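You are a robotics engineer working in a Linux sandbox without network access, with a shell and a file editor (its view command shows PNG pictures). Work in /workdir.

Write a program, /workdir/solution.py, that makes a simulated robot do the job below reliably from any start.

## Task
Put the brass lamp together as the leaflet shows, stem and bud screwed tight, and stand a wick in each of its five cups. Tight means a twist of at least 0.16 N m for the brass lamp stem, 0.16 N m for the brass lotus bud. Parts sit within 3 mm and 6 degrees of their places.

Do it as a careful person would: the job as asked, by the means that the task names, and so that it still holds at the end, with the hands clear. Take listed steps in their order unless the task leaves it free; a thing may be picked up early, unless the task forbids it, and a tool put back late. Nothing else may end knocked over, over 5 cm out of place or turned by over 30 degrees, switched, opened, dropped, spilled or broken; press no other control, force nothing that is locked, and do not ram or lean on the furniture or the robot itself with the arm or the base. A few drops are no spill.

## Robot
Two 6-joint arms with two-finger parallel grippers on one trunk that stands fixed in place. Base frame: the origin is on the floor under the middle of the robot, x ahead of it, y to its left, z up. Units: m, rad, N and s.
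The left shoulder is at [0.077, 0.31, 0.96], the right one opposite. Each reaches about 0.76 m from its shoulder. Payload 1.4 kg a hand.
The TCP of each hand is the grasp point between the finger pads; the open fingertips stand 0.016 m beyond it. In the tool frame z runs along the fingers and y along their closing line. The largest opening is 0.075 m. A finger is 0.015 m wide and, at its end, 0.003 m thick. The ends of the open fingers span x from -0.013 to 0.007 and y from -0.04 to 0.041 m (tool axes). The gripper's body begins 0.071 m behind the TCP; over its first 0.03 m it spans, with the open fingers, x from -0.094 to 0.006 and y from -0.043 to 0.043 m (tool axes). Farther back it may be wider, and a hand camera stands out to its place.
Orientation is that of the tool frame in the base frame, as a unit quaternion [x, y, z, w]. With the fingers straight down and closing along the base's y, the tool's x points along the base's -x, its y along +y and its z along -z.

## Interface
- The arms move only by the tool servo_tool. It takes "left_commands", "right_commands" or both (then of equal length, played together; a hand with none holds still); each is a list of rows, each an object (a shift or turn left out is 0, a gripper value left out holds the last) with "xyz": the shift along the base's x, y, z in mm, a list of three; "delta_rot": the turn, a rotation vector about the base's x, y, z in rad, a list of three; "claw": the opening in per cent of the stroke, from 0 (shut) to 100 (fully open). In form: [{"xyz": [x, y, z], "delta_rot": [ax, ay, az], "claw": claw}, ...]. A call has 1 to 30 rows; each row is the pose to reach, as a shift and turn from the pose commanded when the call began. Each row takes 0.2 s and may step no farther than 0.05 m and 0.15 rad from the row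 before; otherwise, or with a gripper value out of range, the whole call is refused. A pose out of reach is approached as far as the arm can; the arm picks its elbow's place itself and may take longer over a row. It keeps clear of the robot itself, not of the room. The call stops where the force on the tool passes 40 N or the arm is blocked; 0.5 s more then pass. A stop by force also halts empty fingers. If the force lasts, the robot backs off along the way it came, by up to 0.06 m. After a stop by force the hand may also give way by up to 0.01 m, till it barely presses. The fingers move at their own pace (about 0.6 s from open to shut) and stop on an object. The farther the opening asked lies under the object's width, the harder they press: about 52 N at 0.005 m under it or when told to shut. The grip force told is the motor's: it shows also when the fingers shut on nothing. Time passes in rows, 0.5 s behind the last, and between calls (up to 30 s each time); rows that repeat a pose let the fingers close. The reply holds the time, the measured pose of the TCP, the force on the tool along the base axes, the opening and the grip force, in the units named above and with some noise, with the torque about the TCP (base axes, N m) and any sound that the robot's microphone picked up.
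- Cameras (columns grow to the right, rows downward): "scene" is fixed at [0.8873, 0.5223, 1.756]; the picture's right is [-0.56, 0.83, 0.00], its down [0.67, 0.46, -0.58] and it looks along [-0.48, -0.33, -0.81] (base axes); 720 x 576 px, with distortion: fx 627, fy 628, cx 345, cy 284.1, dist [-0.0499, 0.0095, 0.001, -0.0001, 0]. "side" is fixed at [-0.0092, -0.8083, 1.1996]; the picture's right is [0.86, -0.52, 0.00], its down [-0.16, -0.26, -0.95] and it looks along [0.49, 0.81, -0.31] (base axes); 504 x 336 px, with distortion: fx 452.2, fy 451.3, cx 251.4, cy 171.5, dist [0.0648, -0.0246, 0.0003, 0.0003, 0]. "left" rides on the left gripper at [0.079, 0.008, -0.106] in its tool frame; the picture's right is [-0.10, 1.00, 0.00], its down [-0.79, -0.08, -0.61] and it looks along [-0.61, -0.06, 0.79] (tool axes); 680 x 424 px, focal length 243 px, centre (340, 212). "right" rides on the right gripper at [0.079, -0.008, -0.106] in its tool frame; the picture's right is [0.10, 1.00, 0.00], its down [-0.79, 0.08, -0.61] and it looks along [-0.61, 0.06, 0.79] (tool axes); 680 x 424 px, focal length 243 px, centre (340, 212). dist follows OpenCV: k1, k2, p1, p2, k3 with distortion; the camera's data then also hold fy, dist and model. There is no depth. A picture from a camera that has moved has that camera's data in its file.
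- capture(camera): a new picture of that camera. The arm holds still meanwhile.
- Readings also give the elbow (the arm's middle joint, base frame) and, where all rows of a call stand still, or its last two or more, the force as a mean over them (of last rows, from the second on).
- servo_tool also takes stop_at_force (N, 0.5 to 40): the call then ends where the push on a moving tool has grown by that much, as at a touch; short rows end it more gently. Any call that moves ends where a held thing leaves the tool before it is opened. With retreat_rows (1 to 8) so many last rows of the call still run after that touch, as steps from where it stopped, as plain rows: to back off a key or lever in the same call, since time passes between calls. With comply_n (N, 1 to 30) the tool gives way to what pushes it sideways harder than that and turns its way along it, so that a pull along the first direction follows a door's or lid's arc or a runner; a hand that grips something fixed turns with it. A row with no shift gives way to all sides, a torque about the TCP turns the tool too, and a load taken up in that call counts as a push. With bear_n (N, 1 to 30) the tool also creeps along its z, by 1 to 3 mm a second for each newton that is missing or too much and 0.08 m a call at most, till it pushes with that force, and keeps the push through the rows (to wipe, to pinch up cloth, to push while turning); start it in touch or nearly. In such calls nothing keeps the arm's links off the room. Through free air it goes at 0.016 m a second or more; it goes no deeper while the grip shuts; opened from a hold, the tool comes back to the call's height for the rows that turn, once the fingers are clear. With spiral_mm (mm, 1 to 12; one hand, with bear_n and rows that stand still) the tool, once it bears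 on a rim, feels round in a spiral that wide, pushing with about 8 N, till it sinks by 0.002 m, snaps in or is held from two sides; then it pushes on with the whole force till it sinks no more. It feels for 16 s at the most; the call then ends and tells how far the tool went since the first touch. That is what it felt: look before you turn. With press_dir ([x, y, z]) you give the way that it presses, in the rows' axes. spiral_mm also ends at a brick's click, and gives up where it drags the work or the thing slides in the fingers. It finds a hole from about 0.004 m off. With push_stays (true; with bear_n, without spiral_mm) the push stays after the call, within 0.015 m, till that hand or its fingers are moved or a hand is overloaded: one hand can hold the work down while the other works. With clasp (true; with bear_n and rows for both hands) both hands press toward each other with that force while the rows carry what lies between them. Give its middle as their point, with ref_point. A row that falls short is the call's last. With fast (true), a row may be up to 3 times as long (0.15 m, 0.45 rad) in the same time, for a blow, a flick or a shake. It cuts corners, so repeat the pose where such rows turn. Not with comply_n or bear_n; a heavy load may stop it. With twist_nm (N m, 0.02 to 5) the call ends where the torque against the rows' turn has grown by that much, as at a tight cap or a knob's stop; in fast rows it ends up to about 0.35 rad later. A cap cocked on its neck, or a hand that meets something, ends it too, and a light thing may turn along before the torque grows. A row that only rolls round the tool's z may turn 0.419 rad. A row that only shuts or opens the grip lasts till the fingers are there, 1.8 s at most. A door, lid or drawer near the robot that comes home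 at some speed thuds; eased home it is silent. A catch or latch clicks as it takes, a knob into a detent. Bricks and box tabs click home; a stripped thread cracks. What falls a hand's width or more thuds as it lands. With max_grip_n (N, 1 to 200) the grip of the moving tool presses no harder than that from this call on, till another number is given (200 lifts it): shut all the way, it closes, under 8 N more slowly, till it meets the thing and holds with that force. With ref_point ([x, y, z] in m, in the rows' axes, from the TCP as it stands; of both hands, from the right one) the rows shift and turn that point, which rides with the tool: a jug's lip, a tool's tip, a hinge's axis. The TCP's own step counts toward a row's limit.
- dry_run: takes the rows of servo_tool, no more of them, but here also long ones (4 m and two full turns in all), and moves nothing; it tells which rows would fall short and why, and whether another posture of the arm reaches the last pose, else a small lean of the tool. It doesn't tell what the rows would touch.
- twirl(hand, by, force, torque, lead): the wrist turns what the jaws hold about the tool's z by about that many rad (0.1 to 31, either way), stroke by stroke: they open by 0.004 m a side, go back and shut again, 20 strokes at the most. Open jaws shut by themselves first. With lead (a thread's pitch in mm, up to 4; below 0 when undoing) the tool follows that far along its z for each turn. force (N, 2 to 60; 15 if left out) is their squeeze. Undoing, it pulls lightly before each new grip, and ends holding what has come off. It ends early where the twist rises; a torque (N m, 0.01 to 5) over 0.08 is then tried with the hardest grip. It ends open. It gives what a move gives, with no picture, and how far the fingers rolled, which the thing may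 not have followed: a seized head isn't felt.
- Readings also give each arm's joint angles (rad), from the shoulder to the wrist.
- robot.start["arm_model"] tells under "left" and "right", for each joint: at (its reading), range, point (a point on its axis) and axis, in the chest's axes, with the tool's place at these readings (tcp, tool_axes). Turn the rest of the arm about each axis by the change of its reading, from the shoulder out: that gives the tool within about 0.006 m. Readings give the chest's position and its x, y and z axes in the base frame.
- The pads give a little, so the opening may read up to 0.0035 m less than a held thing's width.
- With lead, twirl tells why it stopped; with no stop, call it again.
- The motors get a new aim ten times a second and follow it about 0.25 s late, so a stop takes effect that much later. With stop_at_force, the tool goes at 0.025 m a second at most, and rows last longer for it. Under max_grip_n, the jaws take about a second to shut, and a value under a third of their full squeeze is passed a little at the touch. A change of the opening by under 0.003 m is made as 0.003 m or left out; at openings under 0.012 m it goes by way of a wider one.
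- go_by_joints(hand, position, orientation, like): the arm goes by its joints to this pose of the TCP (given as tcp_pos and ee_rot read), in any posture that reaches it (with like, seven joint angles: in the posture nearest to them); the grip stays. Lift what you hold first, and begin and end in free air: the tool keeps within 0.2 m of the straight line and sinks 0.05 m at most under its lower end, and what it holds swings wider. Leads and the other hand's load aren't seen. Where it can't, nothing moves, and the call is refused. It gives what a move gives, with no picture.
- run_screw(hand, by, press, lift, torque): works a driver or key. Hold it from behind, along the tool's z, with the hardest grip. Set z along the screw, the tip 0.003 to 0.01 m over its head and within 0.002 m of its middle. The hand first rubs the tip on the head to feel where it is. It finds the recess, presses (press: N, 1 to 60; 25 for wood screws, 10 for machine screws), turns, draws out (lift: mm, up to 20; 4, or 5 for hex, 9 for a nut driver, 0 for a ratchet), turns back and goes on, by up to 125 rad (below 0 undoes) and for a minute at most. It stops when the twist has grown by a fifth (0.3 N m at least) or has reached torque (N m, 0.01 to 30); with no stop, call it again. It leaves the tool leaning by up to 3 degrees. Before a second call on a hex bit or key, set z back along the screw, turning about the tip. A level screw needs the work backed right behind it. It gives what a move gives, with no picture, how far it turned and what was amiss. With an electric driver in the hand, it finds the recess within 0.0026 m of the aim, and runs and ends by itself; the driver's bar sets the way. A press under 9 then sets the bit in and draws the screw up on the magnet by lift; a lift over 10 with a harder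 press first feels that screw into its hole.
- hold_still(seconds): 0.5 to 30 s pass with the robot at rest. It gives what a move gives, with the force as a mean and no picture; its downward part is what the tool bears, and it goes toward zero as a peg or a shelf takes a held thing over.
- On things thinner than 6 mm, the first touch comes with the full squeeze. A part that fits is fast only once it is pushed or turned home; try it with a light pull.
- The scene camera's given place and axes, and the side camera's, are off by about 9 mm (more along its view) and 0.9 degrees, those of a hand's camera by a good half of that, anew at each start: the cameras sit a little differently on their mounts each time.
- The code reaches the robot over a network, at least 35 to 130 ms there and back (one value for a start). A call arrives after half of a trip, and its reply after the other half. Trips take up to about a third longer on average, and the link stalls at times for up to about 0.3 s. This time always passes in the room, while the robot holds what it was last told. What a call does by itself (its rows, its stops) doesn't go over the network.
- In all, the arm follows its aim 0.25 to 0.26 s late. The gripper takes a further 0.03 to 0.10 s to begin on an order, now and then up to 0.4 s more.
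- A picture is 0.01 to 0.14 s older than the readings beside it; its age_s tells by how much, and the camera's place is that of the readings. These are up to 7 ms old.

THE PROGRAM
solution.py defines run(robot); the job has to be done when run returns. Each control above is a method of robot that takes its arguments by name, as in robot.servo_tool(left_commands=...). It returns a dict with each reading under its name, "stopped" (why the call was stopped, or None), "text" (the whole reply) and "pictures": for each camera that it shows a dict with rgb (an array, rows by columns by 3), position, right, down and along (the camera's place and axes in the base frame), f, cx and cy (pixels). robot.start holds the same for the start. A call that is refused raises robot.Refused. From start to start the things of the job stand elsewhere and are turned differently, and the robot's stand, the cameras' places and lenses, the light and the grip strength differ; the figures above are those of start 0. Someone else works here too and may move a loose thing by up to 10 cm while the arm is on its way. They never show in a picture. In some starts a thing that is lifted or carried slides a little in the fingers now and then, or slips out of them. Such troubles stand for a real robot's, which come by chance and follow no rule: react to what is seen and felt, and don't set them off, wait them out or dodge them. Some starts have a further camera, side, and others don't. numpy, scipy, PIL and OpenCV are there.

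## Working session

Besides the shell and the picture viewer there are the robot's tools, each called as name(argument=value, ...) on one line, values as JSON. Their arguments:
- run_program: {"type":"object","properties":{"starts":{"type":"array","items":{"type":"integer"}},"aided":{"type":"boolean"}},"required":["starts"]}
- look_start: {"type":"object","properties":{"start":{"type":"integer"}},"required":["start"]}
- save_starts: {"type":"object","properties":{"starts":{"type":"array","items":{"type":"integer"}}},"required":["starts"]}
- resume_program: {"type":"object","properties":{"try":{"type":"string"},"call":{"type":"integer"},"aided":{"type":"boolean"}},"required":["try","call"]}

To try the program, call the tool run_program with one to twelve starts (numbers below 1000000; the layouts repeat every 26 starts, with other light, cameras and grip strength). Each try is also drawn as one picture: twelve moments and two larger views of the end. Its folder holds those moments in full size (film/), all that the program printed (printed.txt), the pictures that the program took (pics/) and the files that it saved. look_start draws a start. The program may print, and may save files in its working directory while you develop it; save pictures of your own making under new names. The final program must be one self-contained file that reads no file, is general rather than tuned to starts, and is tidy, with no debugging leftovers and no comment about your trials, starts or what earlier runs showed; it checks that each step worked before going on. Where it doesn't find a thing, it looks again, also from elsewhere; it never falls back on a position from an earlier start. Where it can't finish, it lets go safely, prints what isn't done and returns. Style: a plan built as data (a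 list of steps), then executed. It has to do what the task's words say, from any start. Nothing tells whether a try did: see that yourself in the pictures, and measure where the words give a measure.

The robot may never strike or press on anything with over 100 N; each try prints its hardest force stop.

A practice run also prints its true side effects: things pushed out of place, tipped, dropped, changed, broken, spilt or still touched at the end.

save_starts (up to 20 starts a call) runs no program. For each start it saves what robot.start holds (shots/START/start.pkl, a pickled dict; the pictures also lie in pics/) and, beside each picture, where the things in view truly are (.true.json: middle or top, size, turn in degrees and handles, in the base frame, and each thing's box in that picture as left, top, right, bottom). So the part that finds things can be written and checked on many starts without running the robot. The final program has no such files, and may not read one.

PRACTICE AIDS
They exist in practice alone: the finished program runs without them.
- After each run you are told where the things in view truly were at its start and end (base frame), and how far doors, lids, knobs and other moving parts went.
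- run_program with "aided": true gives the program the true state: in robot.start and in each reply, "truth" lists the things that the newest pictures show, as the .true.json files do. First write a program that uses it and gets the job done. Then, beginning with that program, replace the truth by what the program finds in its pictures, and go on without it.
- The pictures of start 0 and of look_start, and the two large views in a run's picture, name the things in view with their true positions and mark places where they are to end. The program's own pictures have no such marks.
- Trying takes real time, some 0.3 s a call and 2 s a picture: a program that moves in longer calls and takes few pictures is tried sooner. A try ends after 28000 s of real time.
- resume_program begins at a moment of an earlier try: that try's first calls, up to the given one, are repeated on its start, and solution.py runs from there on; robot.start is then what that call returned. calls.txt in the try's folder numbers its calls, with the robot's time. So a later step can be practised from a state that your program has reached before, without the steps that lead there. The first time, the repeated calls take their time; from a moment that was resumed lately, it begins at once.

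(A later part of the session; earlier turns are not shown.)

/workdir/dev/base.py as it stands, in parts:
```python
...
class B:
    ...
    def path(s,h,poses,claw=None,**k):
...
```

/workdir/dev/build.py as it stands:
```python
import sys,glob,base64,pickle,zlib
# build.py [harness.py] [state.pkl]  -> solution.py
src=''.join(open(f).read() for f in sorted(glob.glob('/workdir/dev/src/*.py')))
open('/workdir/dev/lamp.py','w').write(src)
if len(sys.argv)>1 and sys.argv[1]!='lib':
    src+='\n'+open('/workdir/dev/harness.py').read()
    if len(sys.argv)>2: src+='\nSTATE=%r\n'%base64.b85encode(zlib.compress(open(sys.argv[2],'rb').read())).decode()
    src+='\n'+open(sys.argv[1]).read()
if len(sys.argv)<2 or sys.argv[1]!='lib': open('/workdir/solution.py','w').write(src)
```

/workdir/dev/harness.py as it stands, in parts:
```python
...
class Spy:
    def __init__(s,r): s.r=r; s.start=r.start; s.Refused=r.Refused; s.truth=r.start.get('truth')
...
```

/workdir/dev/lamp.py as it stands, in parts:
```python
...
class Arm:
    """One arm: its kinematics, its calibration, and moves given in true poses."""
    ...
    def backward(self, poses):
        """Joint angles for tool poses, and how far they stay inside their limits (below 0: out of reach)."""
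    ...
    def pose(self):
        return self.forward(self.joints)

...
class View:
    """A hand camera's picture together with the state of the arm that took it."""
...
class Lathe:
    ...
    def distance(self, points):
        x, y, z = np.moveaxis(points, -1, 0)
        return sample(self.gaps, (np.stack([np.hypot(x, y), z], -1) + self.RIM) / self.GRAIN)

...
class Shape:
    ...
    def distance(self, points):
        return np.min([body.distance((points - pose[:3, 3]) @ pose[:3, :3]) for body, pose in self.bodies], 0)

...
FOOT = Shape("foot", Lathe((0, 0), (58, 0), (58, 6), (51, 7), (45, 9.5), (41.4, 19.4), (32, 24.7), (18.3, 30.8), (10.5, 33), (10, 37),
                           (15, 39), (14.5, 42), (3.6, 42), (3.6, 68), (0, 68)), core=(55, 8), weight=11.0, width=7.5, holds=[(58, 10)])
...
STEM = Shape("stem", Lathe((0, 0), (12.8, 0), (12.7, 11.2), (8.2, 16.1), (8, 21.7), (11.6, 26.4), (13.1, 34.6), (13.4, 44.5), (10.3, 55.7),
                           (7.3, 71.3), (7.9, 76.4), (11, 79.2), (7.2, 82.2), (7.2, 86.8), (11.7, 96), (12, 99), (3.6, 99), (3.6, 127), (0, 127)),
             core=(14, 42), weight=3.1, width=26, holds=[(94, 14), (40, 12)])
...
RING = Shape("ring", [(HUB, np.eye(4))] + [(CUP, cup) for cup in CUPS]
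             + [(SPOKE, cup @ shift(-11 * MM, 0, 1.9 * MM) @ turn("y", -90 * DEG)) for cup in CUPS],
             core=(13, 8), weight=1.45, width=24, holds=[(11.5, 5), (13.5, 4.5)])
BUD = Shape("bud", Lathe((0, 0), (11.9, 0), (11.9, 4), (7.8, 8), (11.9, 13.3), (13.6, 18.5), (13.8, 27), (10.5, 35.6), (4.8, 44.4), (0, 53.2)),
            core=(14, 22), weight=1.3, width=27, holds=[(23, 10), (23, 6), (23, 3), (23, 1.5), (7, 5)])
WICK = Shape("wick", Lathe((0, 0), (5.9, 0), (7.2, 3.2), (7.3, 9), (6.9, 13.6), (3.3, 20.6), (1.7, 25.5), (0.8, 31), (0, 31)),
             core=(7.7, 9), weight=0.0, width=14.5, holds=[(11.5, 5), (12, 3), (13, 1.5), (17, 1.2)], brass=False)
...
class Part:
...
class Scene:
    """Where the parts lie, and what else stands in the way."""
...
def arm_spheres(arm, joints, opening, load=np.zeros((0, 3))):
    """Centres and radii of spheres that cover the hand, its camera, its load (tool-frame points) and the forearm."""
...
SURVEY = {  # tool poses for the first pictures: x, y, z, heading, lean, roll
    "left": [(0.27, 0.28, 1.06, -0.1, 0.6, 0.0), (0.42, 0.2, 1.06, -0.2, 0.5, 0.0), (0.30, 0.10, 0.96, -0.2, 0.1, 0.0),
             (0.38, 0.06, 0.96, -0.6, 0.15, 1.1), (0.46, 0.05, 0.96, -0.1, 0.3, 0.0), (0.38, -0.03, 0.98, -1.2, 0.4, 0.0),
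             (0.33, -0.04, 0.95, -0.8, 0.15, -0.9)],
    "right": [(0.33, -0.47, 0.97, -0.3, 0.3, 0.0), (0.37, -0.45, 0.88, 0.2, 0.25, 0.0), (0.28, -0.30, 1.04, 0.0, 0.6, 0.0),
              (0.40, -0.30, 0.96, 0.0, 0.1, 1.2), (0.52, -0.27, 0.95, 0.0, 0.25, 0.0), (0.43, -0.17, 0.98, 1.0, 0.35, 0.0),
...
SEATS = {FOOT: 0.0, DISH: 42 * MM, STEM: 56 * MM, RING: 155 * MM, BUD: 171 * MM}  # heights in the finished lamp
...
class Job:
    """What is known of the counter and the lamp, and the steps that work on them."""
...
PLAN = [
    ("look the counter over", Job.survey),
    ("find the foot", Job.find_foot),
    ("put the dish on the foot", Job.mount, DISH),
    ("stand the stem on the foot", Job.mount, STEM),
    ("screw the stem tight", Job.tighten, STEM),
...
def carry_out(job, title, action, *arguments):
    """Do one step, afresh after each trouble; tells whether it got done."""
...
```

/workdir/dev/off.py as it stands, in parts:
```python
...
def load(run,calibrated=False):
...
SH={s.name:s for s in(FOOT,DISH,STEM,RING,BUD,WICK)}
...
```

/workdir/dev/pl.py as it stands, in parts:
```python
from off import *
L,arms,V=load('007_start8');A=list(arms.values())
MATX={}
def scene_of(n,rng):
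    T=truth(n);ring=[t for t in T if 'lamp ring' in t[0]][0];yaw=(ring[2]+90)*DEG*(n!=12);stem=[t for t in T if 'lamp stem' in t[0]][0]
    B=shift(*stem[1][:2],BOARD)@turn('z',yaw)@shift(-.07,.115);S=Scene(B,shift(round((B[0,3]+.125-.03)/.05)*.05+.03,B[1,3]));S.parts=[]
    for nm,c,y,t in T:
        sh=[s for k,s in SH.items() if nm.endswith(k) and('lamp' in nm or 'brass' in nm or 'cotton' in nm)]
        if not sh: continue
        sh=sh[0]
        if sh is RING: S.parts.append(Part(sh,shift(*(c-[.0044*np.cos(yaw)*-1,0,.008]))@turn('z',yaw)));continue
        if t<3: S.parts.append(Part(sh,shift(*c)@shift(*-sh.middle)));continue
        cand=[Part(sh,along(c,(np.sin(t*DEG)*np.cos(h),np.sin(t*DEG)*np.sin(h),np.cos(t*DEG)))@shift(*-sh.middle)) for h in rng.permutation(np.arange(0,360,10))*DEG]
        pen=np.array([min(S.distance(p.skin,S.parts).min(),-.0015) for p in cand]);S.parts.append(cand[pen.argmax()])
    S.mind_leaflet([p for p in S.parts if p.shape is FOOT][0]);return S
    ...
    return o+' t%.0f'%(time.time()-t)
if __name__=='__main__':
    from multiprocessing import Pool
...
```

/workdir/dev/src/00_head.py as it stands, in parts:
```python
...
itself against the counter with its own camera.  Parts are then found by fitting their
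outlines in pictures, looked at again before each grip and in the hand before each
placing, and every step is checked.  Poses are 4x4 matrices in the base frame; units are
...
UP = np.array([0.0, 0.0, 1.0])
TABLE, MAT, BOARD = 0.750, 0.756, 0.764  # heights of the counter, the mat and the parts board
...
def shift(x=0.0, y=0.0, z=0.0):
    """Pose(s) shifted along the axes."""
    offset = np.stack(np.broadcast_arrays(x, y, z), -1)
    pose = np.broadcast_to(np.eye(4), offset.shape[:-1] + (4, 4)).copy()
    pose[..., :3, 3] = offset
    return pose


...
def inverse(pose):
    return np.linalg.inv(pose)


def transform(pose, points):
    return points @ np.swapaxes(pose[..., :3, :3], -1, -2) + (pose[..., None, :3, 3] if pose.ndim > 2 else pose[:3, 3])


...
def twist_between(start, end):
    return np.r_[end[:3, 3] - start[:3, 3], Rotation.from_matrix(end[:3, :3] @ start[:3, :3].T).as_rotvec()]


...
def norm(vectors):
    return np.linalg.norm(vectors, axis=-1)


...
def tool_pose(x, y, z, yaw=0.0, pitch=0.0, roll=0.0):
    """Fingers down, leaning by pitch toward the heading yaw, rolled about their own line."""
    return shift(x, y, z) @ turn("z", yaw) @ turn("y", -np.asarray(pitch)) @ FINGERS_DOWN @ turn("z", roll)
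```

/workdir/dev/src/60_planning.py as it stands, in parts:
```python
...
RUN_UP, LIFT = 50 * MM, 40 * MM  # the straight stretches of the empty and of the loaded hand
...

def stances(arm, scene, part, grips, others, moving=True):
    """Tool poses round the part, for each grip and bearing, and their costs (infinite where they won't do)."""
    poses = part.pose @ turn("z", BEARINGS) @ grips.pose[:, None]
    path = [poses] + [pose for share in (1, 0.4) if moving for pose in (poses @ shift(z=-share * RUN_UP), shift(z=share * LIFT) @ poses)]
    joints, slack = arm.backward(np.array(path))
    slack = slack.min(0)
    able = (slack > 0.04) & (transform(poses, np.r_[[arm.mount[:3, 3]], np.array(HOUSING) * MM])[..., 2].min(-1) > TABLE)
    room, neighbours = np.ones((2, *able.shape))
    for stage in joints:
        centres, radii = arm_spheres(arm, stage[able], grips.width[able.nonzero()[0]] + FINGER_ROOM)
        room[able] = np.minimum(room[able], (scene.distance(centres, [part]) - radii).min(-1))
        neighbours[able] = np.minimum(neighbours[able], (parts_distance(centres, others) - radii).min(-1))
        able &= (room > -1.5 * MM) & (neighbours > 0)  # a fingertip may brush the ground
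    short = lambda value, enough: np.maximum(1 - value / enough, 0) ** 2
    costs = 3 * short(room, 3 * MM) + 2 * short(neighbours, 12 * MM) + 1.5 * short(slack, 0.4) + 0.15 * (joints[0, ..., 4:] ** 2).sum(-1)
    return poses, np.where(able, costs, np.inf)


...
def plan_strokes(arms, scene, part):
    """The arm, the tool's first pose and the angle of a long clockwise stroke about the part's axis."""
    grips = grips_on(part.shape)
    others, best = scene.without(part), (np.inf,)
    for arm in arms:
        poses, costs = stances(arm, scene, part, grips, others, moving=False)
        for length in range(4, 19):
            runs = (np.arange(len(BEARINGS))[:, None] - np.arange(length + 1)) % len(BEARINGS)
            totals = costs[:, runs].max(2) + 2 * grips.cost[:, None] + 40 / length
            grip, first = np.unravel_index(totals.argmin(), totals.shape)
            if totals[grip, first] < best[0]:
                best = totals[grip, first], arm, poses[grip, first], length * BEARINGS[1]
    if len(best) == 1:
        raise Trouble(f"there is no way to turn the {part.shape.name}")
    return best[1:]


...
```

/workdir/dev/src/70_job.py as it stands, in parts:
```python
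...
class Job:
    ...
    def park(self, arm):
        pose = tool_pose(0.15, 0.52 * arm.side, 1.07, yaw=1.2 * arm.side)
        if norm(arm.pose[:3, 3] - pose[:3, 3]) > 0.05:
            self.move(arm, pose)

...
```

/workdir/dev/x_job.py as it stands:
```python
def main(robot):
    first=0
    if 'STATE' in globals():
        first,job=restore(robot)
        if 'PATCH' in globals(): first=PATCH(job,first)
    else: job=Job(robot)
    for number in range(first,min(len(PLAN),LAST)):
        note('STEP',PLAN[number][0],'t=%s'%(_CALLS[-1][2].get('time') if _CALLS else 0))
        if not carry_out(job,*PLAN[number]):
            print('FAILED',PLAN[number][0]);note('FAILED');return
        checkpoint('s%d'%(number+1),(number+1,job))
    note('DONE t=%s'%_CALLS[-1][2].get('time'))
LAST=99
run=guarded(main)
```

```bash
cd /workdir/dev && cat > fake.py <<'E'
# logic test: kinematic robot, oracle vision.  fake.py [layouts]
from pl import *
import traceback
def play(n,verbose=False,setup=None):
    rng=np.random.default_rng(n);W=scene_of(n,rng);L,arms,V=load('007_start8');log=[];st=dict(t=0.,pics=0,hand=None,turn=0,plan=0)
    lamp.note=lambda *w:log.append(' '.join(map(str,w)))
    lamp.print=lambda *w:log.append('PRINT '+' '.join(map(str,w)))
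    if setup: setup(W)
    job=Job.__new__(Job);rob=arms['left'].robot
    for h in('left','right'): rob.start['pictures'][h]=dict(rob.start['pictures'][h],rgb=np.zeros((424,680,3),np.uint8))
    Job.__init__(job,rob)
    def setj(a,q):
        for _ in range(4): a.motors=a.motors+q-a.joints
        a.aim=a.motors.copy()
    def run(a,path,opening=None):
        st['t']+=.2*len(path)+.8;before=a.pose;setj(a,path[-1])
        if opening is not None: a.width=opening
        a.moment=np.zeros(3)
        if st['hand'] and st['hand'][0] is a:
            p=st['hand'][1];p.pose=a.pose@st['hand'][2]
            if not a.held: st['turn']+=abs(twist_between(before,a.pose)[5]);a.moment[2]=.4*(st['turn']>19)
    def grip(a,opening,force=200):
        st['t']+=1.5
        if opening==0:
            p=min(W.parts,key=lambda p:p.distance(a.pose[None,:3,3]+a.pose[None,:3,2]*.008)[0]+.1*norm(p.middle-a.pose[:3,3]));st['hand']=(a,p,inverse(a.pose)@p.pose);a.width=p.shape.width if a.width<.06 else p.shape.height
        else:
            if st['hand'] and st['hand'][0] is a:
                p=st['hand'][1];foot=W.parts[[q.shape for q in W.parts].index(FOOT)]
                if p.shape is not WICK and norm((p.pose-foot.pose)[:2,3])<.01: p.pose[2,3]=TABLE+SEATS[p.shape]+.002*(p.shape in(STEM,BUD))
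                st['hand']=None
            a.width=opening
    def look(a):
        st['t']+=.3;st['pics']+=1;v=View(a,a.picture);v.id=st['pics'];return v
    def fit(part,views,doubt,others=(),reaches=None):
        sh=FOOT if part.shape.name=='lamp' else part.shape
        q=min([p for p in W.parts if p.shape is sh],key=lambda p:norm(p.pose[:3,3]-part.pose[:3,3]))
        d=norm(q.pose[:3,3]-part.pose[:3,3]);part.match=.9*(d<.012)
        if d<.012:
            if sh is RING and abs((twist_between(part.pose,q.pose)[5]+.628)%1.2566-.628)>.15: part.match=.3
            part.pose=shift(*(q.pose[:3,3]-part.pose[:3,3]+rng.normal(0,.0003,3)))@part.pose
    def survey(j):
        j.scene=Scene(W.board.pose,W.mat);j.scene.parts=[Part(p.shape,p.pose.copy(),.9) for p in W.parts if p.shape not in HIDE];st['t']+=50
        setj(j.arms[0],j.arms[0].backward(tool_pose(.22,.36,1,0,.1))[0]);setj(j.arms[1],j.arms[1].backward(tool_pose(*SURVEY['right'][-1]))[0])
    def search(shape,views,places,scene,wanted):
        return [Part(shape,p.pose.copy(),.9) for p in W.parts if p.shape is shape and norm(places-transform(p.pose,shape.core*UP)).min()<.005 and all(norm(q.middle-p.middle)>.01 for q in scene.parts)][:wanted]
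    Arm.run,Arm.grip,Arm.look=run,grip,look;Arm.bear=Arm.trim=lambda a,x:None
    lamp.fit_outline,lamp.search,lamp.colour_share=fit,search,lambda *a:1.
    t=time.time();ok=True
    for title,act,*args in PLAN:
        log.append('STEP '+title+' t=%.0f'%st['t']);st['turn']=0
        try: ok=carry_out(job,title,survey if act is Job.survey else act,*args)
        except Exception: log.append(traceback.format_exc());ok=False;print(log[-1])
        if not ok: break
    o='%2d %s sim %.0f pics %d cpu %.0f relays %d'%(n,'ok' if ok else 'FAIL '+title,st['t'],st['pics'],time.time()-t,sum('relay' in l for l in log))+''.join('\n      '+l for l in dict.fromkeys(log) if l.startswith('PRINT'))
    open('/tmp/fake%d.txt'%n,'w').write('\n'.join(log));return o
HIDE=[SH[k] for k in os.environ.get('HIDE','').split()]
if __name__=='__main__':
    from multiprocessing import Pool
    for o in Pool(2).imap(play,[int(a) for a in sys.argv[1:]] or range(26)): print(o,flush=True)
E
sed -i 's/S=Scene(B,shift/S=Scene(B,shift/' pl.py
export OMP_NUM_THREADS=1 OPENBLAS_NUM_THREADS=1; timeout 500 python3 fake.py 8 0 2>&1 | tail -40
```

```text
 8 FAIL put the dish on the foot sim 68 pics 0 cpu 6 relays 0
      PRINT put the dish on the foot: a pose is out of reach
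 0 FAIL put the dish on the foot sim 68 pics 0 cpu 2 relays 0
      PRINT put the dish on the foot: a pose is out of reach
```

```bash
cd /workdir/dev && python3 -c "
from off import *
L,arms,V=load('007_start8')
for a in arms.values():
  for p in [(0.15, 0.52*a.side, 1.07, 1.2*a.side,0),(0.15, 0.54*a.side, 1.07, 1.2*a.side,0.5),(0.16, 0.56*a.side, 1.08, 1.2*a.side,0.7)]:
    j,s=a.backward(tool_pose(*p));c,r=arm_spheres(a,j[None],.075);print(j,s,c[0].min(0),c[0].max(0))"
```

```text
[ 1.176  0.099 -0.209  0.114  0.009 -0.024] -0.14869423234511767 [0.075 0.343 1.054] [0.231 0.623 1.31 ]
[ 1.203 -0.289  0.172 -0.379  0.007  0.007] 0.3439676119803389 [0.038 0.248 1.053] [0.215 0.601 1.302]
[ 1.193 -0.382  0.271 -0.586  0.012  0.   ] 0.5513663495104404 [0.029 0.227 1.063] [0.219 0.6   1.292]
[-1.176  0.099 -0.209  0.114 -0.009  0.024] -0.14869423234511767 [ 0.075 -0.623  1.054] [ 0.231 -0.343  1.31 ]
[-1.203 -0.289  0.172 -0.379 -0.007 -0.007] 0.3439676119803389 [ 0.038 -0.601  1.053] [ 0.215 -0.248  1.302]
[-1.193 -0.382  0.271 -0.586 -0.012 -0.   ] 0.5513663495104404 [ 0.029 -0.6    1.063] [ 0.219 -0.227  1.292]
```

```bash
cd /workdir/dev && sed -i 's/tool_pose(0.15, 0.52 \* arm.side, 1.07, yaw=1.2 \* arm.side)/tool_pose(0.15, 0.56 * arm.side, 1.07, 1.25 * arm.side, 0.5)/' src/70_job.py && python3 build.py lib; export OMP_NUM_THREADS=1 OPENBLAS_NUM_THREADS=1; timeout 500 python3 fake.py 8 0 2>&1 | tail -40
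```

```text
 8 ok sim 863 pics 110 cpu 28 relays 0
 0 FAIL screw the stem tight sim 227 pics 28 cpu 5 relays 0
      PRINT screw the stem tight: a pose is out of reach
```

```bash
cd /workdir/dev && python3 - <<'E'
def sub(f,a,b,n=1):
    s=open(f).read(); assert s.count(a)>=1,(f,a); open(f,'w').write(s.replace(a,b) if n==0 else s.replace(a,b,n))
f='src/60_planning.py'
sub(f,'others, moving=True','others, lift=LIFT')
sub(f,'''    path = [poses] + [pose for share in (1, 0.4) if moving for pose in (poses @ shift(z=-share * RUN_UP), shift(z=share * LIFT) @ poses)]''',
'''    path = [poses] + [pose for share in (1, 0.4) for pose in (poses @ shift(z=-share * RUN_UP), shift(z=share * lift) @ poses)]''')
sub(f,'moving=False','lift=0.0')
E
python3 build.py x_job.py; export OMP_NUM_THREADS=1 OPENBLAS_NUM_THREADS=1; (timeout 1500 python3 fake.py > /tmp/fake_all.txt 2>&1 &)
```

```text
(no output)
```

run_program(starts=[8,0,5], aided=true)

```text
start 8: the program ran to its end; ended at 1054 s after 592 calls; force stops 0; side effects: none; picture: runs/017_start8/film.png
truly, at the start (base frame, m): brass lamp foot middle [0.419, 0.18, 0.784], turned 116.0 degrees; brass drip dish middle [0.445, -0.01, 0.771], turned -90.0 degrees; five-cup lamp ring middle [0.405, -0.13, 0.772], turned -90.0 degrees; cotton wick middle [0.374, -0.24, 0.779], turned -162.0 degrees; cotton wick middle [0.493, -0.134, 0.779], turned -36.0 degrees; cotton wick middle [0.344, -0.02, 0.779], turned -144.0 degrees; cotton wick middle [0.525, -0.041, 0.768], turned -89.0 degrees; cotton wick middle [0.265, -0.141, 0.756], turned 91.0 degrees; brass lamp stem middle [0.475, -0.21, 0.827], turned -90.0 degrees; brass lotus bud middle [0.413, -0.226, 0.777], turned 22.0 degrees; sponge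 middle [0.35, -0.59, 0.766]; lamp parts board middle [0.405, -0.095, 0.762], turned -90.0 degrees; yellow sari doll middle [0.642, 0.051, 0.841], turned 90.0 degrees; lights switch middle [0.625, -0.476, 0.802], turned to 24.0 degrees (shut 0.0, open 24.0); carousel switch middle [0.624, -0.429, 0.802], turned to -0.0 degrees (shut 0.0, open 24.0); speed dial middle [0.625, -0.543, 0.813], turned to 60.0 degrees (shut 0.0, open 120.0)
truly, at the end (base frame, m): brass lamp foot middle [0.419, 0.181, 0.784], turned 114.0 degrees; brass drip dish middle [0.419, 0.18, 0.799], turned -154.0 degrees; five-cup lamp ring middle [0.415, 0.178, 0.914], turned -51.0 degrees; cotton wick middle [0.374, -0.24, 0.779], turned -162.0 degrees; cotton wick middle [0.493, -0.134, 0.779], turned -36.0 degrees; cotton wick middle [0.344, -0.02, 0.779], turned -144.0 degrees; cotton wick middle [0.525, -0.041, 0.768], turned -89.0 degrees; cotton wick middle [0.265, -0.141, 0.756], turned 91.0 degrees; brass lamp stem middle [0.419, 0.181, 0.869], turned -57.0 degrees; brass lotus bud middle [0.419, 0.181, 0.948], turned -147.0 degrees; lamp parts board middle [0.405, -0.095, 0.762], turned -90.0 degrees; sponge middle [0.35, -0.59, 0.766]; small potted plant middle [0.623, -0.164, 0.825], turned -90.0 degrees; umbrella switch middle [0.624, -0.382, 0.802], turned to -0.0 degrees (shut 0.0, open 24.0); yellow sari doll middle [0.642, 0.051, 0.841], turned 90.0 degrees
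truly, parts that move: lights switch turns from 0 (shut) to 24 (open) degrees: 24 at the start, 24 to 24 on the way, 24 at the end; carousel switch turns from 0 (shut) to 24 (open) degrees: -0 at the start, -0 to -0 on the way, -0 at the end; speed dial turns from 0 (shut) to 120 (open) degrees: 60 at the start, 60 to 60 on the way, 60 at the end; blue-frocked doll rider turns from -70 (shut) to 70 (open) degrees: -0 at the start, -0 to -0 on the way, -0 at the end; rose-frocked doll rider turns from -70 (shut) to 70 (open) degrees: -0 at the start, -0 to -0 on the way, -0 at the end; swing switch turns from 0 (shut) to 24 (open) degrees: -0 at the start, -0 to -0 on the way, -0 at the end; umbrella switch turns from 0 (shut) to 24 (open) degrees: -0 at the start, -0 to -0 on the way, -0 at the end; canopy tassel turns from -60 (shut) to 60 (open) degrees: 0 at the start, 0 to 0 on the way, 0 at the end
put the dish on the foot: the lamp can't be made out
screw the stem tight: there is no free path
screw the stem tight: there is no free path
screw the stem tight: the hand is blocked
stand the bud on the stem: the lamp can't be made out
screw the bud tight: the lamp can't be made out
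stand wick 1 in a cup: the hand is blocked
EXC

start 0: the program ran to its end; ended at 1211 s after 638 calls; force stops 0; side effects: none; picture: runs/017_start0/film.png
truly, at the start (base frame, m): brass lamp foot middle [0.552, 0.174, 0.784], turned -66.0 degrees; brass drip dish middle [0.595, -0.01, 0.771], turned -90.0 degrees; five-cup lamp ring middle [0.555, -0.13, 0.772], turned -90.0 degrees; cotton wick middle [0.501, 0.054, 0.779], turned 169.0 degrees; cotton wick middle [0.456, 0.032, 0.779], turned 176.0 degrees; cotton wick middle [0.428, -0.196, 0.766], turned -43.0 degrees; cotton wick middle [0.455, -0.261, 0.766], turned -61.0 degrees; cotton wick middle [0.551, -0.237, 0.779], turned -89.0 degrees; brass lamp stem middle [0.625, -0.21, 0.827], turned -90.0 degrees; brass lotus bud middle [0.47, -0.123, 0.777], turned -165.0 degrees; lamp leaflet middle [0.549, 0.515, 0.883], turned -85.0 degrees; sponge middle [0.5, -0.59, 0.766]
truly, at the end (base frame, m): brass lamp foot middle [0.531, 0.202, 0.784], turned -159.0 degrees; brass drip dish middle [0.531, 0.202, 0.799], turned -171.0 degrees; five-cup lamp ring middle [0.528, 0.199, 0.914], turned -55.0 degrees; cotton wick middle [0.501, 0.054, 0.779], turned 169.0 degrees; cotton wick middle [0.456, 0.032, 0.779], turned 176.0 degrees; cotton wick middle [0.428, -0.196, 0.766], turned -43.0 degrees; cotton wick middle [0.455, -0.261, 0.766], turned -61.0 degrees; cotton wick middle [0.551, -0.237, 0.78], turned -89.0 degrees; brass lamp stem middle [0.531, 0.202, 0.869], turned -174.0 degrees; brass lotus bud middle [0.531, 0.202, 0.956], turned -106.0 degrees; lamp parts board middle [0.555, -0.095, 0.762], turned -90.0 degrees; yellow sari doll middle [0.792, 0.051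, 0.841], turned 90.0 degrees; lamp leaflet middle [0.549, 0.515, 0.883], turned -85.0 degrees; clay dancer figurine middle [0.741, 0.387, 0.823], turned 2.0 degrees
truly, parts that move: carousel switch turns from 0 (shut) to 24 (open) degrees: -0 at the start, -0 to -0 on the way, -0 at the end; lights switch turns from 0 (shut) to 24 (open) degrees: 24 at the start, 24 to 24 on the way, 24 at the end; umbrella switch turns from 0 (shut) to 24 (open) degrees: -0 at the start, -0 to -0 on the way, -0 at the end; swing switch turns from 0 (shut) to 24 (open) degrees: -0 at the start, -0 to -0 on the way, -0 at the end; rose-frocked doll rider turns from -70 (shut) to 70 (open) degrees: -0 at the start, -0 to -0 on the way, -0 at the end; blue-frocked doll rider turns from -70 (shut) to 70 (open) degrees: -0 at the start, -0 to -0 on the way, -0 at the end; canopy tassel turns from -60 (shut) to 60 (open) degrees: 0 at the start, 0 to 0 on the way, 0 at the end; blonde doll's left arm turns from 0 (shut) to 130 (open) degrees: 6 at the start, 6 to 6 on the way, 6 at the end
screw the stem tight: a pose is out of reach
screw the stem tight: a pose is out of reach
screw the stem tight: a pose is out of reach
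screw the stem tight: the lamp has been moved
screw the stem tight: the lamp can't be made out
stand the bud on the stem: the bud is no longer there
stand the bud on the stem: the bud doesn't go on its stud
stand the bud on the stem: the bud has been moved
stand the bud on the stem: the bud is no longer there
stand the bud on the stem: the bud doesn't sit right
stand the bud on the stem: the bud doesn't sit right
FAILED stand the bud on the stem

start 5: the program ran to its end; ended at 1148 s after 644 calls; force stops 0; side effects: none; picture: runs/017_start5/film.png
truly, at the start (base frame, m): brass lamp foot middle [0.385, 0.302, 0.784], turned -128.0 degrees; brass drip dish middle [0.462, 0.134, 0.771], turned 102.0 degrees; five-cup lamp ring middle [0.409, -0.014, 0.772], turned -93.0 degrees; cotton wick middle [0.304, 0.139, 0.779], turned -101.0 degrees; cotton wick middle [0.31, 0.004, 0.779], turned -156.0 degrees; cotton wick middle [0.314, 0.078, 0.779], turned -150.0 degrees; cotton wick middle [0.502, -0.137, 0.779], turned -8.0 degrees; cotton wick middle [0.497, 0.009, 0.779], turned 44.0 degrees; brass lamp stem middle [0.474, -0.097, 0.827], turned -93.0 degrees; brass lotus bud middle [0.38, -0.118, 0.777], turned -7.0 degrees; sponge middle [0.35, -0.49, 0.766]; lamp parts board middle [0.411, 0.021, 0.762], turned -93.0 degrees; yellow sari doll middle [0.642, 0.151, 0.841], turned 90.0 degrees; speed dial middle [0.625, -0.443, 0.813], turned to 60.0 degrees (shut 0.0, open 120.0); lights switch middle [0.625, -0.376, 0.802], turned to 24.0 degrees (shut 0.0, open 24.0); carousel switch middle [0.624, -0.329, 0.802], turned to -0.0 degrees (shut 0.0, open 24.0)
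truly, at the end (base frame, m): brass lamp foot middle [0.382, 0.298, 0.784], turned -146.0 degrees; brass drip dish middle [0.382, 0.297, 0.799], turned 96.0 degrees; five-cup lamp ring middle [0.377, 0.297, 0.914], turned -74.0 degrees; cotton wick middle [0.304, 0.138, 0.779], turned -101.0 degrees; cotton wick middle [0.31, 0.004, 0.779], turned -156.0 degrees; cotton wick middle [0.314, 0.078, 0.779], turned -150.0 degrees; cotton wick middle [0.502, -0.137, 0.779], turned -8.0 degrees; cotton wick middle [0.497, 0.009, 0.78], turned 44.0 degrees; brass lamp stem middle [0.382, 0.298, 0.869], turned -80.0 degrees; brass lotus bud middle [0.382, 0.298, 0.948], turned -31.0 degrees; lamp parts board middle [0.411, 0.021, 0.762], turned -93.0 degrees; yellow sari doll middle [0.642, 0.151, 0.841], turned 90.0 degrees; clay dancer figurine middle [0.591, 0.487, 0.823], turned 2.0 degrees; small potted plant middle [0.623, -0.064, 0.825], turned -90.0 degrees; sponge middle [0.35, -0.49, 0.766]; blue-frocked doll rider middle [0.806, 0.209, 0.868], turned to -0.0 degrees (shut -70.0, open 70.0)
truly, parts that move: speed dial turns from 0 (shut) to 120 (open) degrees: 60 at the start, 60 to 60 on the way, 60 at the end; lights switch turns from 0 (shut) to 24 (open) degrees: 24 at the start, 24 to 24 on the way, 24 at the end; carousel switch turns from 0 (shut) to 24 (open) degrees: -0 at the start, -0 to -0 on the way, -0 at the end; blue-frocked doll rider turns from -70 (shut) to 70 (open) degrees: -0 at the start, -0 to -0 on the way, -0 at the end; rose-frocked doll rider turns from -70 (shut) to 70 (open) degrees: -0 at the start, -0 to -0 on the way, -0 at the end; swing switch turns from 0 (shut) to 24 (open) degrees: -0 at the start, -0 to -0 on the way,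 -0 at the end; umbrella switch turns from 0 (shut) to 24 (open) degrees: -0 at the start, -0 to -0 on the way, -0 at the end; canopy tassel turns from -60 (shut) to 60 (open) degrees: 0 at the start, 0 to 0 on the way, 0 at the end
put the dish on the foot: the lamp can't be made out
put the dish on the foot: the lamp can't be made out
stand the stem on the foot: the lamp can't be made out
stand the stem on the foot: the arm was stopped: stopped in row 6 (left hand): the held thing left the tool; the commanded pose is now the measured one
stand the bud on the stem: the arm was stopped: stopped in row 8 (right hand): the held thing left the tool; the commanded pose is now the measured one
screw the bud tight: a pose is out of reach
screw the bud tight: the lamp can't be made out
screw the bud tight: the bud doesn't sit right
screw the bud tight: the bud is no longer there
screw the bud tight: the bud has been moved
screw the bud tight: the bud is no longer there
FAILED screw the bud tight
```

```bash
cd /workdir; cat /tmp/fake_all.txt; grep -v "move\|adjust\|spot\|turn " runs/017_start8/out.txt | cut -c1-170
```

```text
 0 ok sim 894 pics 136 cpu 28 relays 0
      PRINT stand wick 1 in a cup: the wick can't be put down in this grip
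 1 FAIL screw the stem tight sim 416 pics 52 cpu 12 relays 0
      PRINT screw the stem tight: there is no free path
 2 ok sim 863 pics 122 cpu 27 relays 0
 3 FAIL screw the stem tight sim 540 pics 53 cpu 9 relays 0
      PRINT screw the stem tight: there is no free path
 4 ok sim 955 pics 130 cpu 46 relays 1
      PRINT stand the bud on the stem: the bud is out of reach
 5 ok sim 791 pics 114 cpu 35 relays 0
 6 ok sim 867 pics 138 cpu 37 relays 0
 7 FAIL screw the stem tight sim 436 pics 52 cpu 15 relays 0
      PRINT screw the stem tight: there is no free path
 8 ok sim 848 pics 114 cpu 32 relays 0
 9 ok sim 936 pics 136 cpu 108 relays 1
      PRINT stand wick 1 in a cup: the wick can't be put down in this grip
10 ok sim 882 pics 118 cpu 86 relays 0
      PRINT stand the bud on the stem: there is no free path
11 ok sim 891 pics 128 cpu 27 relays 0
12 ok sim 849 pics 126 cpu 23 relays 0
13 FAIL screw the stem tight sim 460 pics 49 cpu 11 relays 0
      PRINT screw the stem tight: there is no free path
14 ok sim 939 pics 146 cpu 41 relays 1
      PRINT stand wick 1 in a cup: the wick is out of reach
      PRINT stand wick 5 in a cup: the wick is out of reach
15 ok sim 883 pics 152 cpu 32 relays 0
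16 ok sim 879 pics 118 cpu 28 relays 0
17 ok sim 926 pics 138 cpu 30 relays 1
18 ok sim 915 pics 124 cpu 29 relays 0
19 ok sim 926 pics 128 cpu 54 relays 2
20 ok sim 958 pics 136 cpu 46 relays 2
      PRINT stand the bud on the stem: there is no free path
21 ok sim 913 pics 124 cpu 27 relays 0
22 ok sim 863 pics 132 cpu 28 relays 1
23 ok sim 872 pics 118 cpu 36 relays 0
24 FAIL screw the stem tight sim 432 pics 46 cpu 12 relays 0
      PRINT screw the stem tight: there is no free path
25 ok sim 857 pics 124 cpu 31 relays 0
[0] STEP look the counter over t=0
[36] survey [ 0.398 -0.098  0.764] [ 0.523  -0.0991  0.    ] 
   foot [0.4162 0.1797 0.7837] 0 0.76 
   dish [ 0.4395 -0.0124  0.7712] 0 0.92 
   ring [ 0.4035 -0.1323  0.7721] 0 0.87 
   stem [ 0.4685 -0.2129  0.8273] 0 0.82 
   bud [ 0.4066 -0.2288  0.7763] 90 0.94 
   wick [ 0.3668 -0.2425  0.7801] 0 0.93 
   wick [ 0.3383 -0.0217  0.7799] 0 0.91 
   wick [ 0.4864 -0.1369  0.7796] 0 0.89 
   wick [ 0.5195 -0.0436  0.7684] 29 0.87 
   wick [ 0.2587 -0.1426  0.7568] 93 0.80
[36] checkpoint s1
[36] STEP find the foot t=None
[36] checkpoint s2
[36] STEP put the dish on the foot t=None
[43] refind dish [ -0.3  -0.    0.2   1.   -1.8 -16.9] tilt 0 match 0.81 colour 0.90 [17, 18]
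[43] route dish left 1.1 [[ 0.     0.    -1.   ]
 [ 0.    -0.     0.023]] 
[45] refind dish [-0.2 -0.2  0.   0.   0.7 -4.5] tilt 0 match 0.84 colour 0.93 [17, 18, 19]
[46] approach [-0.3 -0.1 -1.4  0.9  2.  -0.9]
[47] approach [-0.2 -0.1 -0.1 -1.  -0.6 -0.9]
[48] gripped dish 25.0 [ 0.2 -0.  -0.5 -0.5  0.5  0.9]
[54] lamp [  -1.1   -0.5    1.3   -4.9    7.2 -124. ] match 0.42 [20, 21]
[54] TROUBLE put the dish on the foot the lamp can't be made out
[56] held dish [-0.3  0.3 -0.  11.9 -0.7  1.7] match 0.88 w 25.0 [22]
[57] approach [ 0.4 -0.1 -2.2  2.8  3.6  0. ]
[58] approach [ 2.1 -1.3  2.2 -6.3 -8.8 -0.1]
[59] approach [-1.9  2.  -1.5  5.2  5.   0. ]
[60] down [-0.2  1.   1.   2.2 -1.9  0.6] rise -0.0
[69] refind dish [ -0.1  -0.8  -0.4 -15.8   1.6  39. ] tilt 0 match 0.68 colour 0.95 [23, 24]
[69] route dish left 0.7 [[ 0.    -0.    -1.   ]
 [-0.    -0.     0.023]] 
[71] refind dish [-0.  -0.5  0.2 13.5  9.6 52.7] tilt 0 match 0.76 colour 0.96 [23, 24, 25]
[72] approach [-0.6 -0.3 -1.2 -0.4  0.9  4.3]
[73] approach [ 1.6 -1.5  3.  -3.5 -2.8 -5.5]
[74] approach [ 0.   0.7 -0.6  2.2  3.   0.2]
[75] gripped dish 25.0 [-0.5  0.3 -0.6  3.9  0.2 -0.1]
[81] lamp [-1.7 -0.1  1.1  2.5 -3.6  7.7] match 0.56 [26, 27]
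[81] held dish [-0.6  0.2  0.1  3.4  7.7 -6.9] match 0.85 w 25.0 [26, 27]
[83] lamp [ 0.  -0.4 -0.1  5.   3.7 42.5] match 0.52 [26, 27, 28]
[83] held dish [-0.   0.   0.  -0.9  1.5 -0.9] match 0.86 w 25.0 [28]
[83] stud [  0.    0.1  -0.2   2.4   2.1 -16.3] 0.52
[84] approach [-0.1  0.1 -1.8  2.1  3.4  1.4]
[85] approach [ 0.7 -0.5  1.3 -3.6 -5.4 -1.3]
[86] approach [-0.6 -0.   1.8 -0.2  1.   1.2]
[87] peck [0. 0.] [ 0.  -0.5 -9.8] [ 0.  -0.2 -0.9]
[88] seated [-0.4 -0.3 -0.4] [-0.2  0.3  2.2]
[94] lamp [  0.9  -1.   -0.1  -6.2  -8.6 109.6] match 0.82 [29, 30]
[94] seat dish [-0.2 -0.3  0.5] tilt 0.3 match 0.81
[94] checkpoint s3
[94] STEP stand the stem on the foot t=None
[100] refind stem [  0.7   0.4   1.6  -0.9  -1.3 133.6] tilt 0 match 0.51 colour 0.88 [31, 32]
[100] route stem right 0.2 [[ 0.7071  0.     -0.7071]
 [-0.0014 -0.      0.0954]] 
[102] refind stem [  -0.     0.    -0.    -1.3    1.9 -100.4] tilt 0 match 0.65 colour 0.89 [31, 32, 33]
[103] approach [ 0.5  0.1  0.6  1.8 -8.9 -0.6]
[104] gripped stem 22.6 [ 0.8  0.1  0.1 -0.3  3.8  5.3]
[110] lamp [  0.2   1.9   1.1  -0.7   7.7 -21.2] match 0.52 [34, 35]
[110] held stem [  0.7   0.9  -0.2 -28.8  11.  -10. ] match 0.87 w 22.6 [34, 35]
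[112] lamp [-0.3 -0.8 -0.3  3.4  2.2 55.2] match 0.48 [34, 35, 36]
[112] held stem [-0.1 -0.2 -0.1 10.1 -6.3 -0.5] match 0.87 w 22.6 [36]
[112] stud [-0.7 -0.7  0.3 -0.8  6.4 21.7] 0.50
[113] approach [ 1.2 -0.3 -2.7 -3.9  1.9  5.3]
[114] approach [-1.   0.6 -0.3 -1.3  0.5  0.7]
[115] approach [ 0.3  0.1  0.7  2.8 -3.7 -3.1]
[116] peck [0. 0.] [ 1.6  0.6 -8. ] [ 0.3 -0.1  2.7]
[117] seated [1.6 0.7 4. ] [-0.9  1.   2.5]
[123] lamp [ -0.5   0.7   1.9  -7.   -0.1 -64. ] match 0.84 [37, 38]
[123] seat stem [-0.2 -0.9  0.7] tilt 0.3 match 0.92
[123] checkpoint s4
[123] STEP screw the stem tight t=None
[123] strokes left 110 [[ 0.2241  0.1294 -0.9659]
 [-0.0009 -0.0005  0.0439]]
[130] lamp [  0.5  -1.1  -3.    2.2  -3.  -39.3] match 0.87 [39, 40]
[130] TROUBLE screw the stem tight there is no free path
[134] strokes left 110 [[ 0.2241  0.1294 -0.9659]
 [-0.0009 -0.0005  0.0439]]
[138] lamp [ 0.5 -0.2  0.3  0.8 -1.8 23.8] match 0.84 [41, 42]
[138] TROUBLE screw the stem tight there is no free path
[142] strokes left 110 [[ 0.2241  0.1294 -0.9659]
 [-0.0009 -0.0005  0.0439]]
[146] lamp [ 0.1  0.5 -0.3 -1.1  0.4 31.9] match 0.86 [43, 44]
[148] approach [ -0.5   3.5 -14.2  10.6   5.6   6.6]
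[148] TROUBLE screw the stem tight the hand is blocked
[153] strokes left 110 [[ 0.2432  0.0885 -0.9659]
 [-0.0005 -0.0002  0.0959]]
[157] lamp [  -1.3   -0.7   -0.2   -2.1    3.  -173. ] match 0.91 [45, 46]
[159] approach [ 0.2 -0.1  0.  -0.2 -1.2 -0. ]
[163] idle [np.float64(0.05), np.float64(0.08), np.float64(0.07), np.float64(0.05)]
[166] lamp [  0.4  -0.7  -0.1  -2.4   1.8 -53.4] match 0.77 [47, 48]
[177] lamp [ -0.4   0.1   0.    1.    0.1 -43. ] match 0.75 [49, 50]
[188] lamp [ -0.2  -0.1   0.1  -0.3   0.5 -58.1] match 0.78 [51, 52]
[199] lamp [  0.2  -0.1   0.1   0.8  -0.7 -86.9] match 0.75 [53, 54]
[210] lamp [  0.3  -0.1  -0.   -2.3  -1.2 -74.5] match 0.76 [55, 56]
[221] lamp [ -0.5   0.8  -0.3   0.9   1.9 -75.3] match 0.75 [57, 58]
[232] lamp [  -0.    -0.4    0.    -0.9   -0.3 -102. ] match 0.77 [59, 60]
[243] lamp [  -0.2   -0.2    0.    -1.2    1.  -127.5] match 0.75 [61, 62]
[254] lamp [   0.2   -0.4   -0.1   -1.6   -0.9 -150.1] match 0.75 [63, 64]
[265] lamp [  -0.3   -0.1    0.1   -2.1    0.8 -164.4] match 0.73 [65, 66]
[276] lamp [   0.1    0.4   -0.    -0.5   -1.5 -165.6] match 0.73 [67, 68]
[285] lamp [   1.4    1.7    0.5    4.6   -6.1 -169. ] match 0.85 [69, 70]
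[285] seat stem [-0.1 -0.   0.4] tilt 0.3 match 0.88
[285] checkpoint s5
[285] STEP put the ring on the stem t=None
[289] refind ring [-0.1  0.3 -0.3  5.  -4.1  4.5] tilt 0 match 0.88 colour 0.99 [71, 72]
[289] route ring left 0.7 [[ 0.0868 -0.4924 -0.866 ]
 [-0.001   0.0057  0.0235]] 
[291] refind ring [ 0.1 -0.   0.3 -2.5  0.6 -1.1] tilt 0 match 0.84 colour 0.98 [71, 72, 73]
[292] approach [ 0.5  1.7 -2.2  0.6  0.5 -4. ]
[293] approach [-0.4 -0.9  0.1  0.2  1.9  3. ]
[294] approach [-1.3 -0.1 -0.  -0.9  0.6 -1.9]
[295] gripped ring 22.6 [ 1.4 -0.4  0.2 -1.2 -1.   3. ]
[301] lamp [  -0.    -0.5   -0.4   -6.4   -0.8 -254. ] match 0.83 [74, 75]
[301] held ring [-0.3  0.2  0.1  1.6 -3.1  2.7] match 0.84 w 22.6 [74, 75]
[303] lamp [  -0.7    0.1    0.1   -0.4    1.6 -306.3] match 0.79 [74, 75, 76]
[303] held ring [-0.2  0.   0.1  1.5  0.5  2.2] match 0.85 w 22.6 [76]
[303] stud [-0.2  0.   0.2  0.3  2.6 63.4] 0.80
[304] approach [-0.4 -0.3 -1.5  0.5  4.1 -5.7]
[305] approach [-0.4  0.5 -1.1  1.4  2.4  3.4]
[306] approach [-0.1  0.6  0.2  1.3  1.9  4. ]
[307] peck [0. 0.] [ -0.6   0.2 -13. ] [-0.1 -0.1  0.3]
[308] seated [ 0.1 -0.4 -0.6] [ 0.1 -0.4  2.3]
[314] lamp [  -0.2    0.1    0.1   -3.5    3.  -399.5] match 0.78 [77, 78]
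[314] ring [ 0.6 -0.8  0.3 -2.7 -7.5 21.4] match 0.74
[314] seat ring [-0.  -0.5  0.1] tilt 0.1 match 0.81
[314] checkpoint s6
[314] STEP stand the bud on the stem t=None
[321] refind bud [ -1.5  -0.2   1.4 -13.9  20.9  10.2] tilt 90 match 0.77 colour 0.86 [79, 80]
[321] route bud right 0.9 [[-0.433   0.75   -0.5   ]
 [ 0.0043 -0.0075  0.028 ]] 
[323] refind bud [   0.4    0.1   -0.6   51.4 -107.    -3.5] tilt 90 match 0.65 colour 0.87 [79, 80, 81]
[324] approach [ 1.4  0.5 -0.6 -0.8 -3.3  0.4]
[325] approach [ 0.2  0.1 -0.5  1.6 -3.  -4.7]
[326] gripped bud 25.7 [ 0.1 -0.   0.6 -0.8  0.   4.6]
[332] lamp [  -0.6    1.2    2.5    3.3    5.2 -581.1] match 0.45 [82, 83]
[332] TROUBLE stand the bud on the stem the lamp can't be made out
[337] held bud [ 1.   0.5 -0.  -5.7 -9.1  0.2] match 0.86 w 25.7 [84]
[338] approach [0.4 1.8 0.1 3.1 1.5 4. ]
[339] approach [ 0.2 -0.5  1.3  1.8 -2.1 -0. ]
[340] approach [-0.7 -1.1 -0.9 -1.5  1.5 -2.8]
[341] down [-0.3  0.4  0.7  0.1  3.1  1.2] rise 0.0
[351] refind bud [   0.1   -1.    -1.7    0.7   -5.5 -258.8] tilt 0 match 0.43 colour 0.77 [85, 86]
[351] route bud left 0.1 [[ 0.1664 -0.1983 -0.9659]
 [-0.001   0.0012  0.0288]] 
[353] refind bud [   0.5   -0.5   -0.3   -5.    -7.9 -179.9] tilt 0 match 0.75 colour 0.89 [85, 86, 87]
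[354] approach [-2.3 -0.6 -2.5 -0.2 -0.4 -9. ]
[355] approach [ 1.   1.3 -1.4  7.1  4.1  5.4]
[356] approach [ 0.6  0.3  0.9 -3.3 -1.   1.8]
[357] gripped bud 25.7 [ 0.5 -1.6 -0.8  1.2 -1.2 -2.9]
[363] lamp [   1.8    0.5   -0.4    5.3   -9.5 -283.6] match 0.84 [88, 89]
[363] ring [  1.   -0.5   0.9   2.9   3.3 -22.1] match 0.79
[363] held bud [ 0.8 -0.3  0.7 -4.9  1.4 -1.8] match 0.85 w 25.7 [88, 89]
[365] lamp [  -0.3   -0.3   -0.1   -3.4    5.8 -372.5] match 0.81 [88, 89, 90]
[365] ring [ 0.  -0.8  1.3  2.4 -1.3  3.2] match 0.79
[365] held bud [ 0.2 -0.3 -0.2 -1.6 -6.  -0.2] match 0.74 w 25.7 [90]
[365] stud [ -0.1   0.1   0.3   1.1   2.5 222. ] 0.76
[366] approach [ 0.1  0.  -3.6  2.8  6.8 -0.5]
[367] approach [0.5 1.2 0.2 0.5 0.3 2.8]
[368] approach [-1.2 -0.   2.2 -0.7 -2.1  0.2]
[369] peck [0. 0.] [-0.2  0.3 -5.5] [ 2.9 -1.7  7.5]
[370] seated [0.  0.3 6.5] [ 3.5 -1.6  7.3]
[376] lamp [  -1.4   -0.3    2.2   -2.     9.2 -335.3] match 0.63 [91, 92]
[376] ring [ -0.5  -0.5  -0.7  -0.8  -5.6 -20.2] match 0.77
[376] seat bud [-1.8  0.2  3. ] tilt 0.5 match 0.82
[376] checkpoint s7
[376] STEP screw the bud tight t=None
[376] strokes left 150 [[ 0.2432  0.0885 -0.9659]
 [-0.0015 -0.0005  0.0288]]
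[380] lamp [  -3.1    1.     1.2    1.4    7.2 -368.4] match 0.44 [93, 94]
[380] TROUBLE screw the bud tight the lamp can't be made out
[384] strokes left 150 [[ 0.2432  0.0885 -0.9659]
 [-0.0015 -0.0005  0.0288]]
[388] lamp [  -0.1   -0.2    1.6   -8.2   -5.4 -525.6] match 0.55 [95, 96]
[388] ring [  0.6  -0.2  -0.7  -1.6  -9.  629.5] match 0.38
[390] approach [ 0.1 -0.6 -0.5 -2.6  1.3 -3.6]
[395] idle [np.float64(0.06), np.float64(0.03), np.float64(0.02), np.float64(0.03), np.float64(0.05)]
[398] lamp [   0.8    1.    -3.2   10.    -7.6 -248.1] match 0.63 [97, 98]
[398] ring [   0.8    0.1    0.2   -1.1    0.8 -457. ] match 0.66
[410] lamp [  -0.2   -1.7    0.2  -21.9    7.1 -219.3] match 0.58 [99, 100]
[410] ring [ 0.  -1.8 -0.1 -8.2 13.3 -9.1] match 0.60
[422] lamp [   0.2    0.8   -0.2   16.4   -7.1 -196. ] match 0.62 [101, 102]
[422] ring [  0.6   0.    0.1  -2.8   2.6 -18.7] match 0.79
[434] lamp [  -0.6   -0.8    0.1  -12.8    5.9 -228.5] match 0.63 [103, 104]
[434] ring [ 0.  -1.3 -0.1  4.1 -1.5 -5.8] match 0.77
[446] lamp [   0.3    1.    -0.4   11.    -5.7 -234.8] match 0.64 [105, 106]
[446] ring [ 0.7  0.4  0.3 -2.6  4.2 -0.3] match 0.81
[458] lamp [  -0.    -0.8    0.1  -11.2    3.8 -252.2] match 0.62 [107, 108]
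[458] ring [ 0.1 -0.7  0.1  8.6 -0.6 10.6] match 0.82
[470] lamp [  -0.     0.3    0.3    7.1   -3.6 -221.2] match 0.65 [109, 110]
[470] ring [ 0.5  0.5  0.  -0.5  0.1 -1.6] match 0.84
[482] lamp [  -0.4   -0.3   -0.    -7.4    4.2 -243.2] match 0.64 [111, 112]
[482] ring [-0.2 -0.5  0.   3.9 -1.5  9.3] match 0.77
[494] lamp [   0.6    0.2    0.1    2.2   -4.3 -226.2] match 0.64 [113, 114]
[494] ring [ 0.1  0.3  0.1  1.   1.6 10.2] match 0.81
[506] lamp [  -0.6   -0.4    0.    -3.2    2.3 -205.3] match 0.62 [115, 116]
[506] ring [-0.1 -0.1 -0.3  3.2 -1.8 -5.1] match 0.78
[518] lamp [   0.4    0.6    0.1    4.6   -3.2 -230. ] match 0.64 [117, 118]
[518] ring [ 0.1  0.7 -0.1 -2.3  0.6 15.3] match 0.82
[530] lamp [  -0.2   -0.4    0.1   -3.4    4.6 -180.8] match 0.66 [119, 120]
[530] ring [ -0.4   0.6  -0.2   1.9  -3.7 -17.4] match 0.83
[542] lamp [   0.1    0.7   -0.5   -4.4   -0.7 -243.9] match 0.73 [121, 122]
[542] ring [-0.5  0.1  0.1  0.3  1.8 24. ] match 0.74
[554] lamp [   0.1    0.2   -0.     0.2   -0.8 -212. ] match 0.71 [123, 124]
[554] ring [-0.4  0.5  0.1  2.   0.7 22.4] match 0.83
[566] lamp [  -0.1   -0.5    0.1   -3.     0.5 -180.5] match 0.67 [125, 126]
[566] ring [-0.6  0.3  0.1 -0.7 -1.3  9. ] match 0.74
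[578] lamp [   0.6   -0.2   -0.2   -1.    -2.5 -142.7] match 0.73 [127, 128]
[578] ring [ -0.1   0.6   0.2   5.6  -9.6 -25.1] match 0.77
[578] seat bud [ 0.6 -0.7 -1.1] tilt 2.3 match 0.67
[578] checkpoint s8
[578] STEP stand wick 1 in a cup t=None
[582] refind wick [  0.2   0.3   1.4  66.4 -60.7  20. ] tilt 96 match 0.75 colour 0.99 [129, 130]
[582] route wick left 6.9 [[-0.9397 -0.342   0.    ]
 [ 0.0122  0.0044  0.016 ]] 
[584] refind wick [ -0.   -0.   -0.1  65.   10.4 -17.2] tilt 95 match 0.78 colour 0.99 [129, 130, 131]
[585] approach [  5.4   6.5 -50.5   1.6   0.3   4.7]
[585] TROUBLE stand wick 1 in a cup the hand is blocked
[591] Traceback (most recent call last):
  File "solution.py", line 1737, in run
    try: fn(r)
         ~~^^^
  File "solution.py", line 1769, in main
    if not carry_out(job,*PLAN[number]):
           ~~~~~~~~~^^^^^^^^^^^^^^^^^^^
  File "solution.py", line 1690, in carry_out
    action(job, *arguments)
    ~~~~~~^^^^^^^^^^^^^^^^^
  File "solution.py", line 1643, in fill_cups
    route = self.fetch(wick, goals())
  File "solution.py", line 1496, in fetch
    route = self.take(part, goals)
  File "solution.py", line 1436, in take
    views = self.views_of(route.arm, part, near, [(near @ route.arm.mount)[:3, 3]])
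  File "solution.py", line 1321, in views_of
    self.travel(arm, plan_vantage(arm, self.scene, part, near, [*eyes, *(view.eye for view in views)], self.chance, lowest))
    ~~~~~~~~~~~^^^^^^^^^^^^^^^^^^^^^^^^^^^^^^^^^^^^^^^^^^^^^^^^^^^^^^^^^^^^^^^^^^^^^^^^^^^^^^^^^^^^^^^^^^^^^^^^^^^^^^^^^^^^^
  File "solution.py", line 1307, in travel
    ~~~~~~~~~^^^^^^^^^^^^^^^^^^^^
    arm.run(eased(arm, postures), opening)
    ~~~~~~~^^^^^^^^^^^^^^^^^^^^^^^^^^^^^^^
  File "solution.py", line 274, in run
    self.send(aims + aims[-1:], opening)
    ~~~~~~~~~^^^^^^^^^^^^^^^^^^^^^^^^^^^
  File "solution.py", line 245, in send
    reply = self.robot.servo_tool(**{self.name + "_commands": rows}, **options)
  File "solution.py", line 1727, in f
    o=getattr(s.r,n)(**k)
           ~~~~~~~~~~~~^^
```

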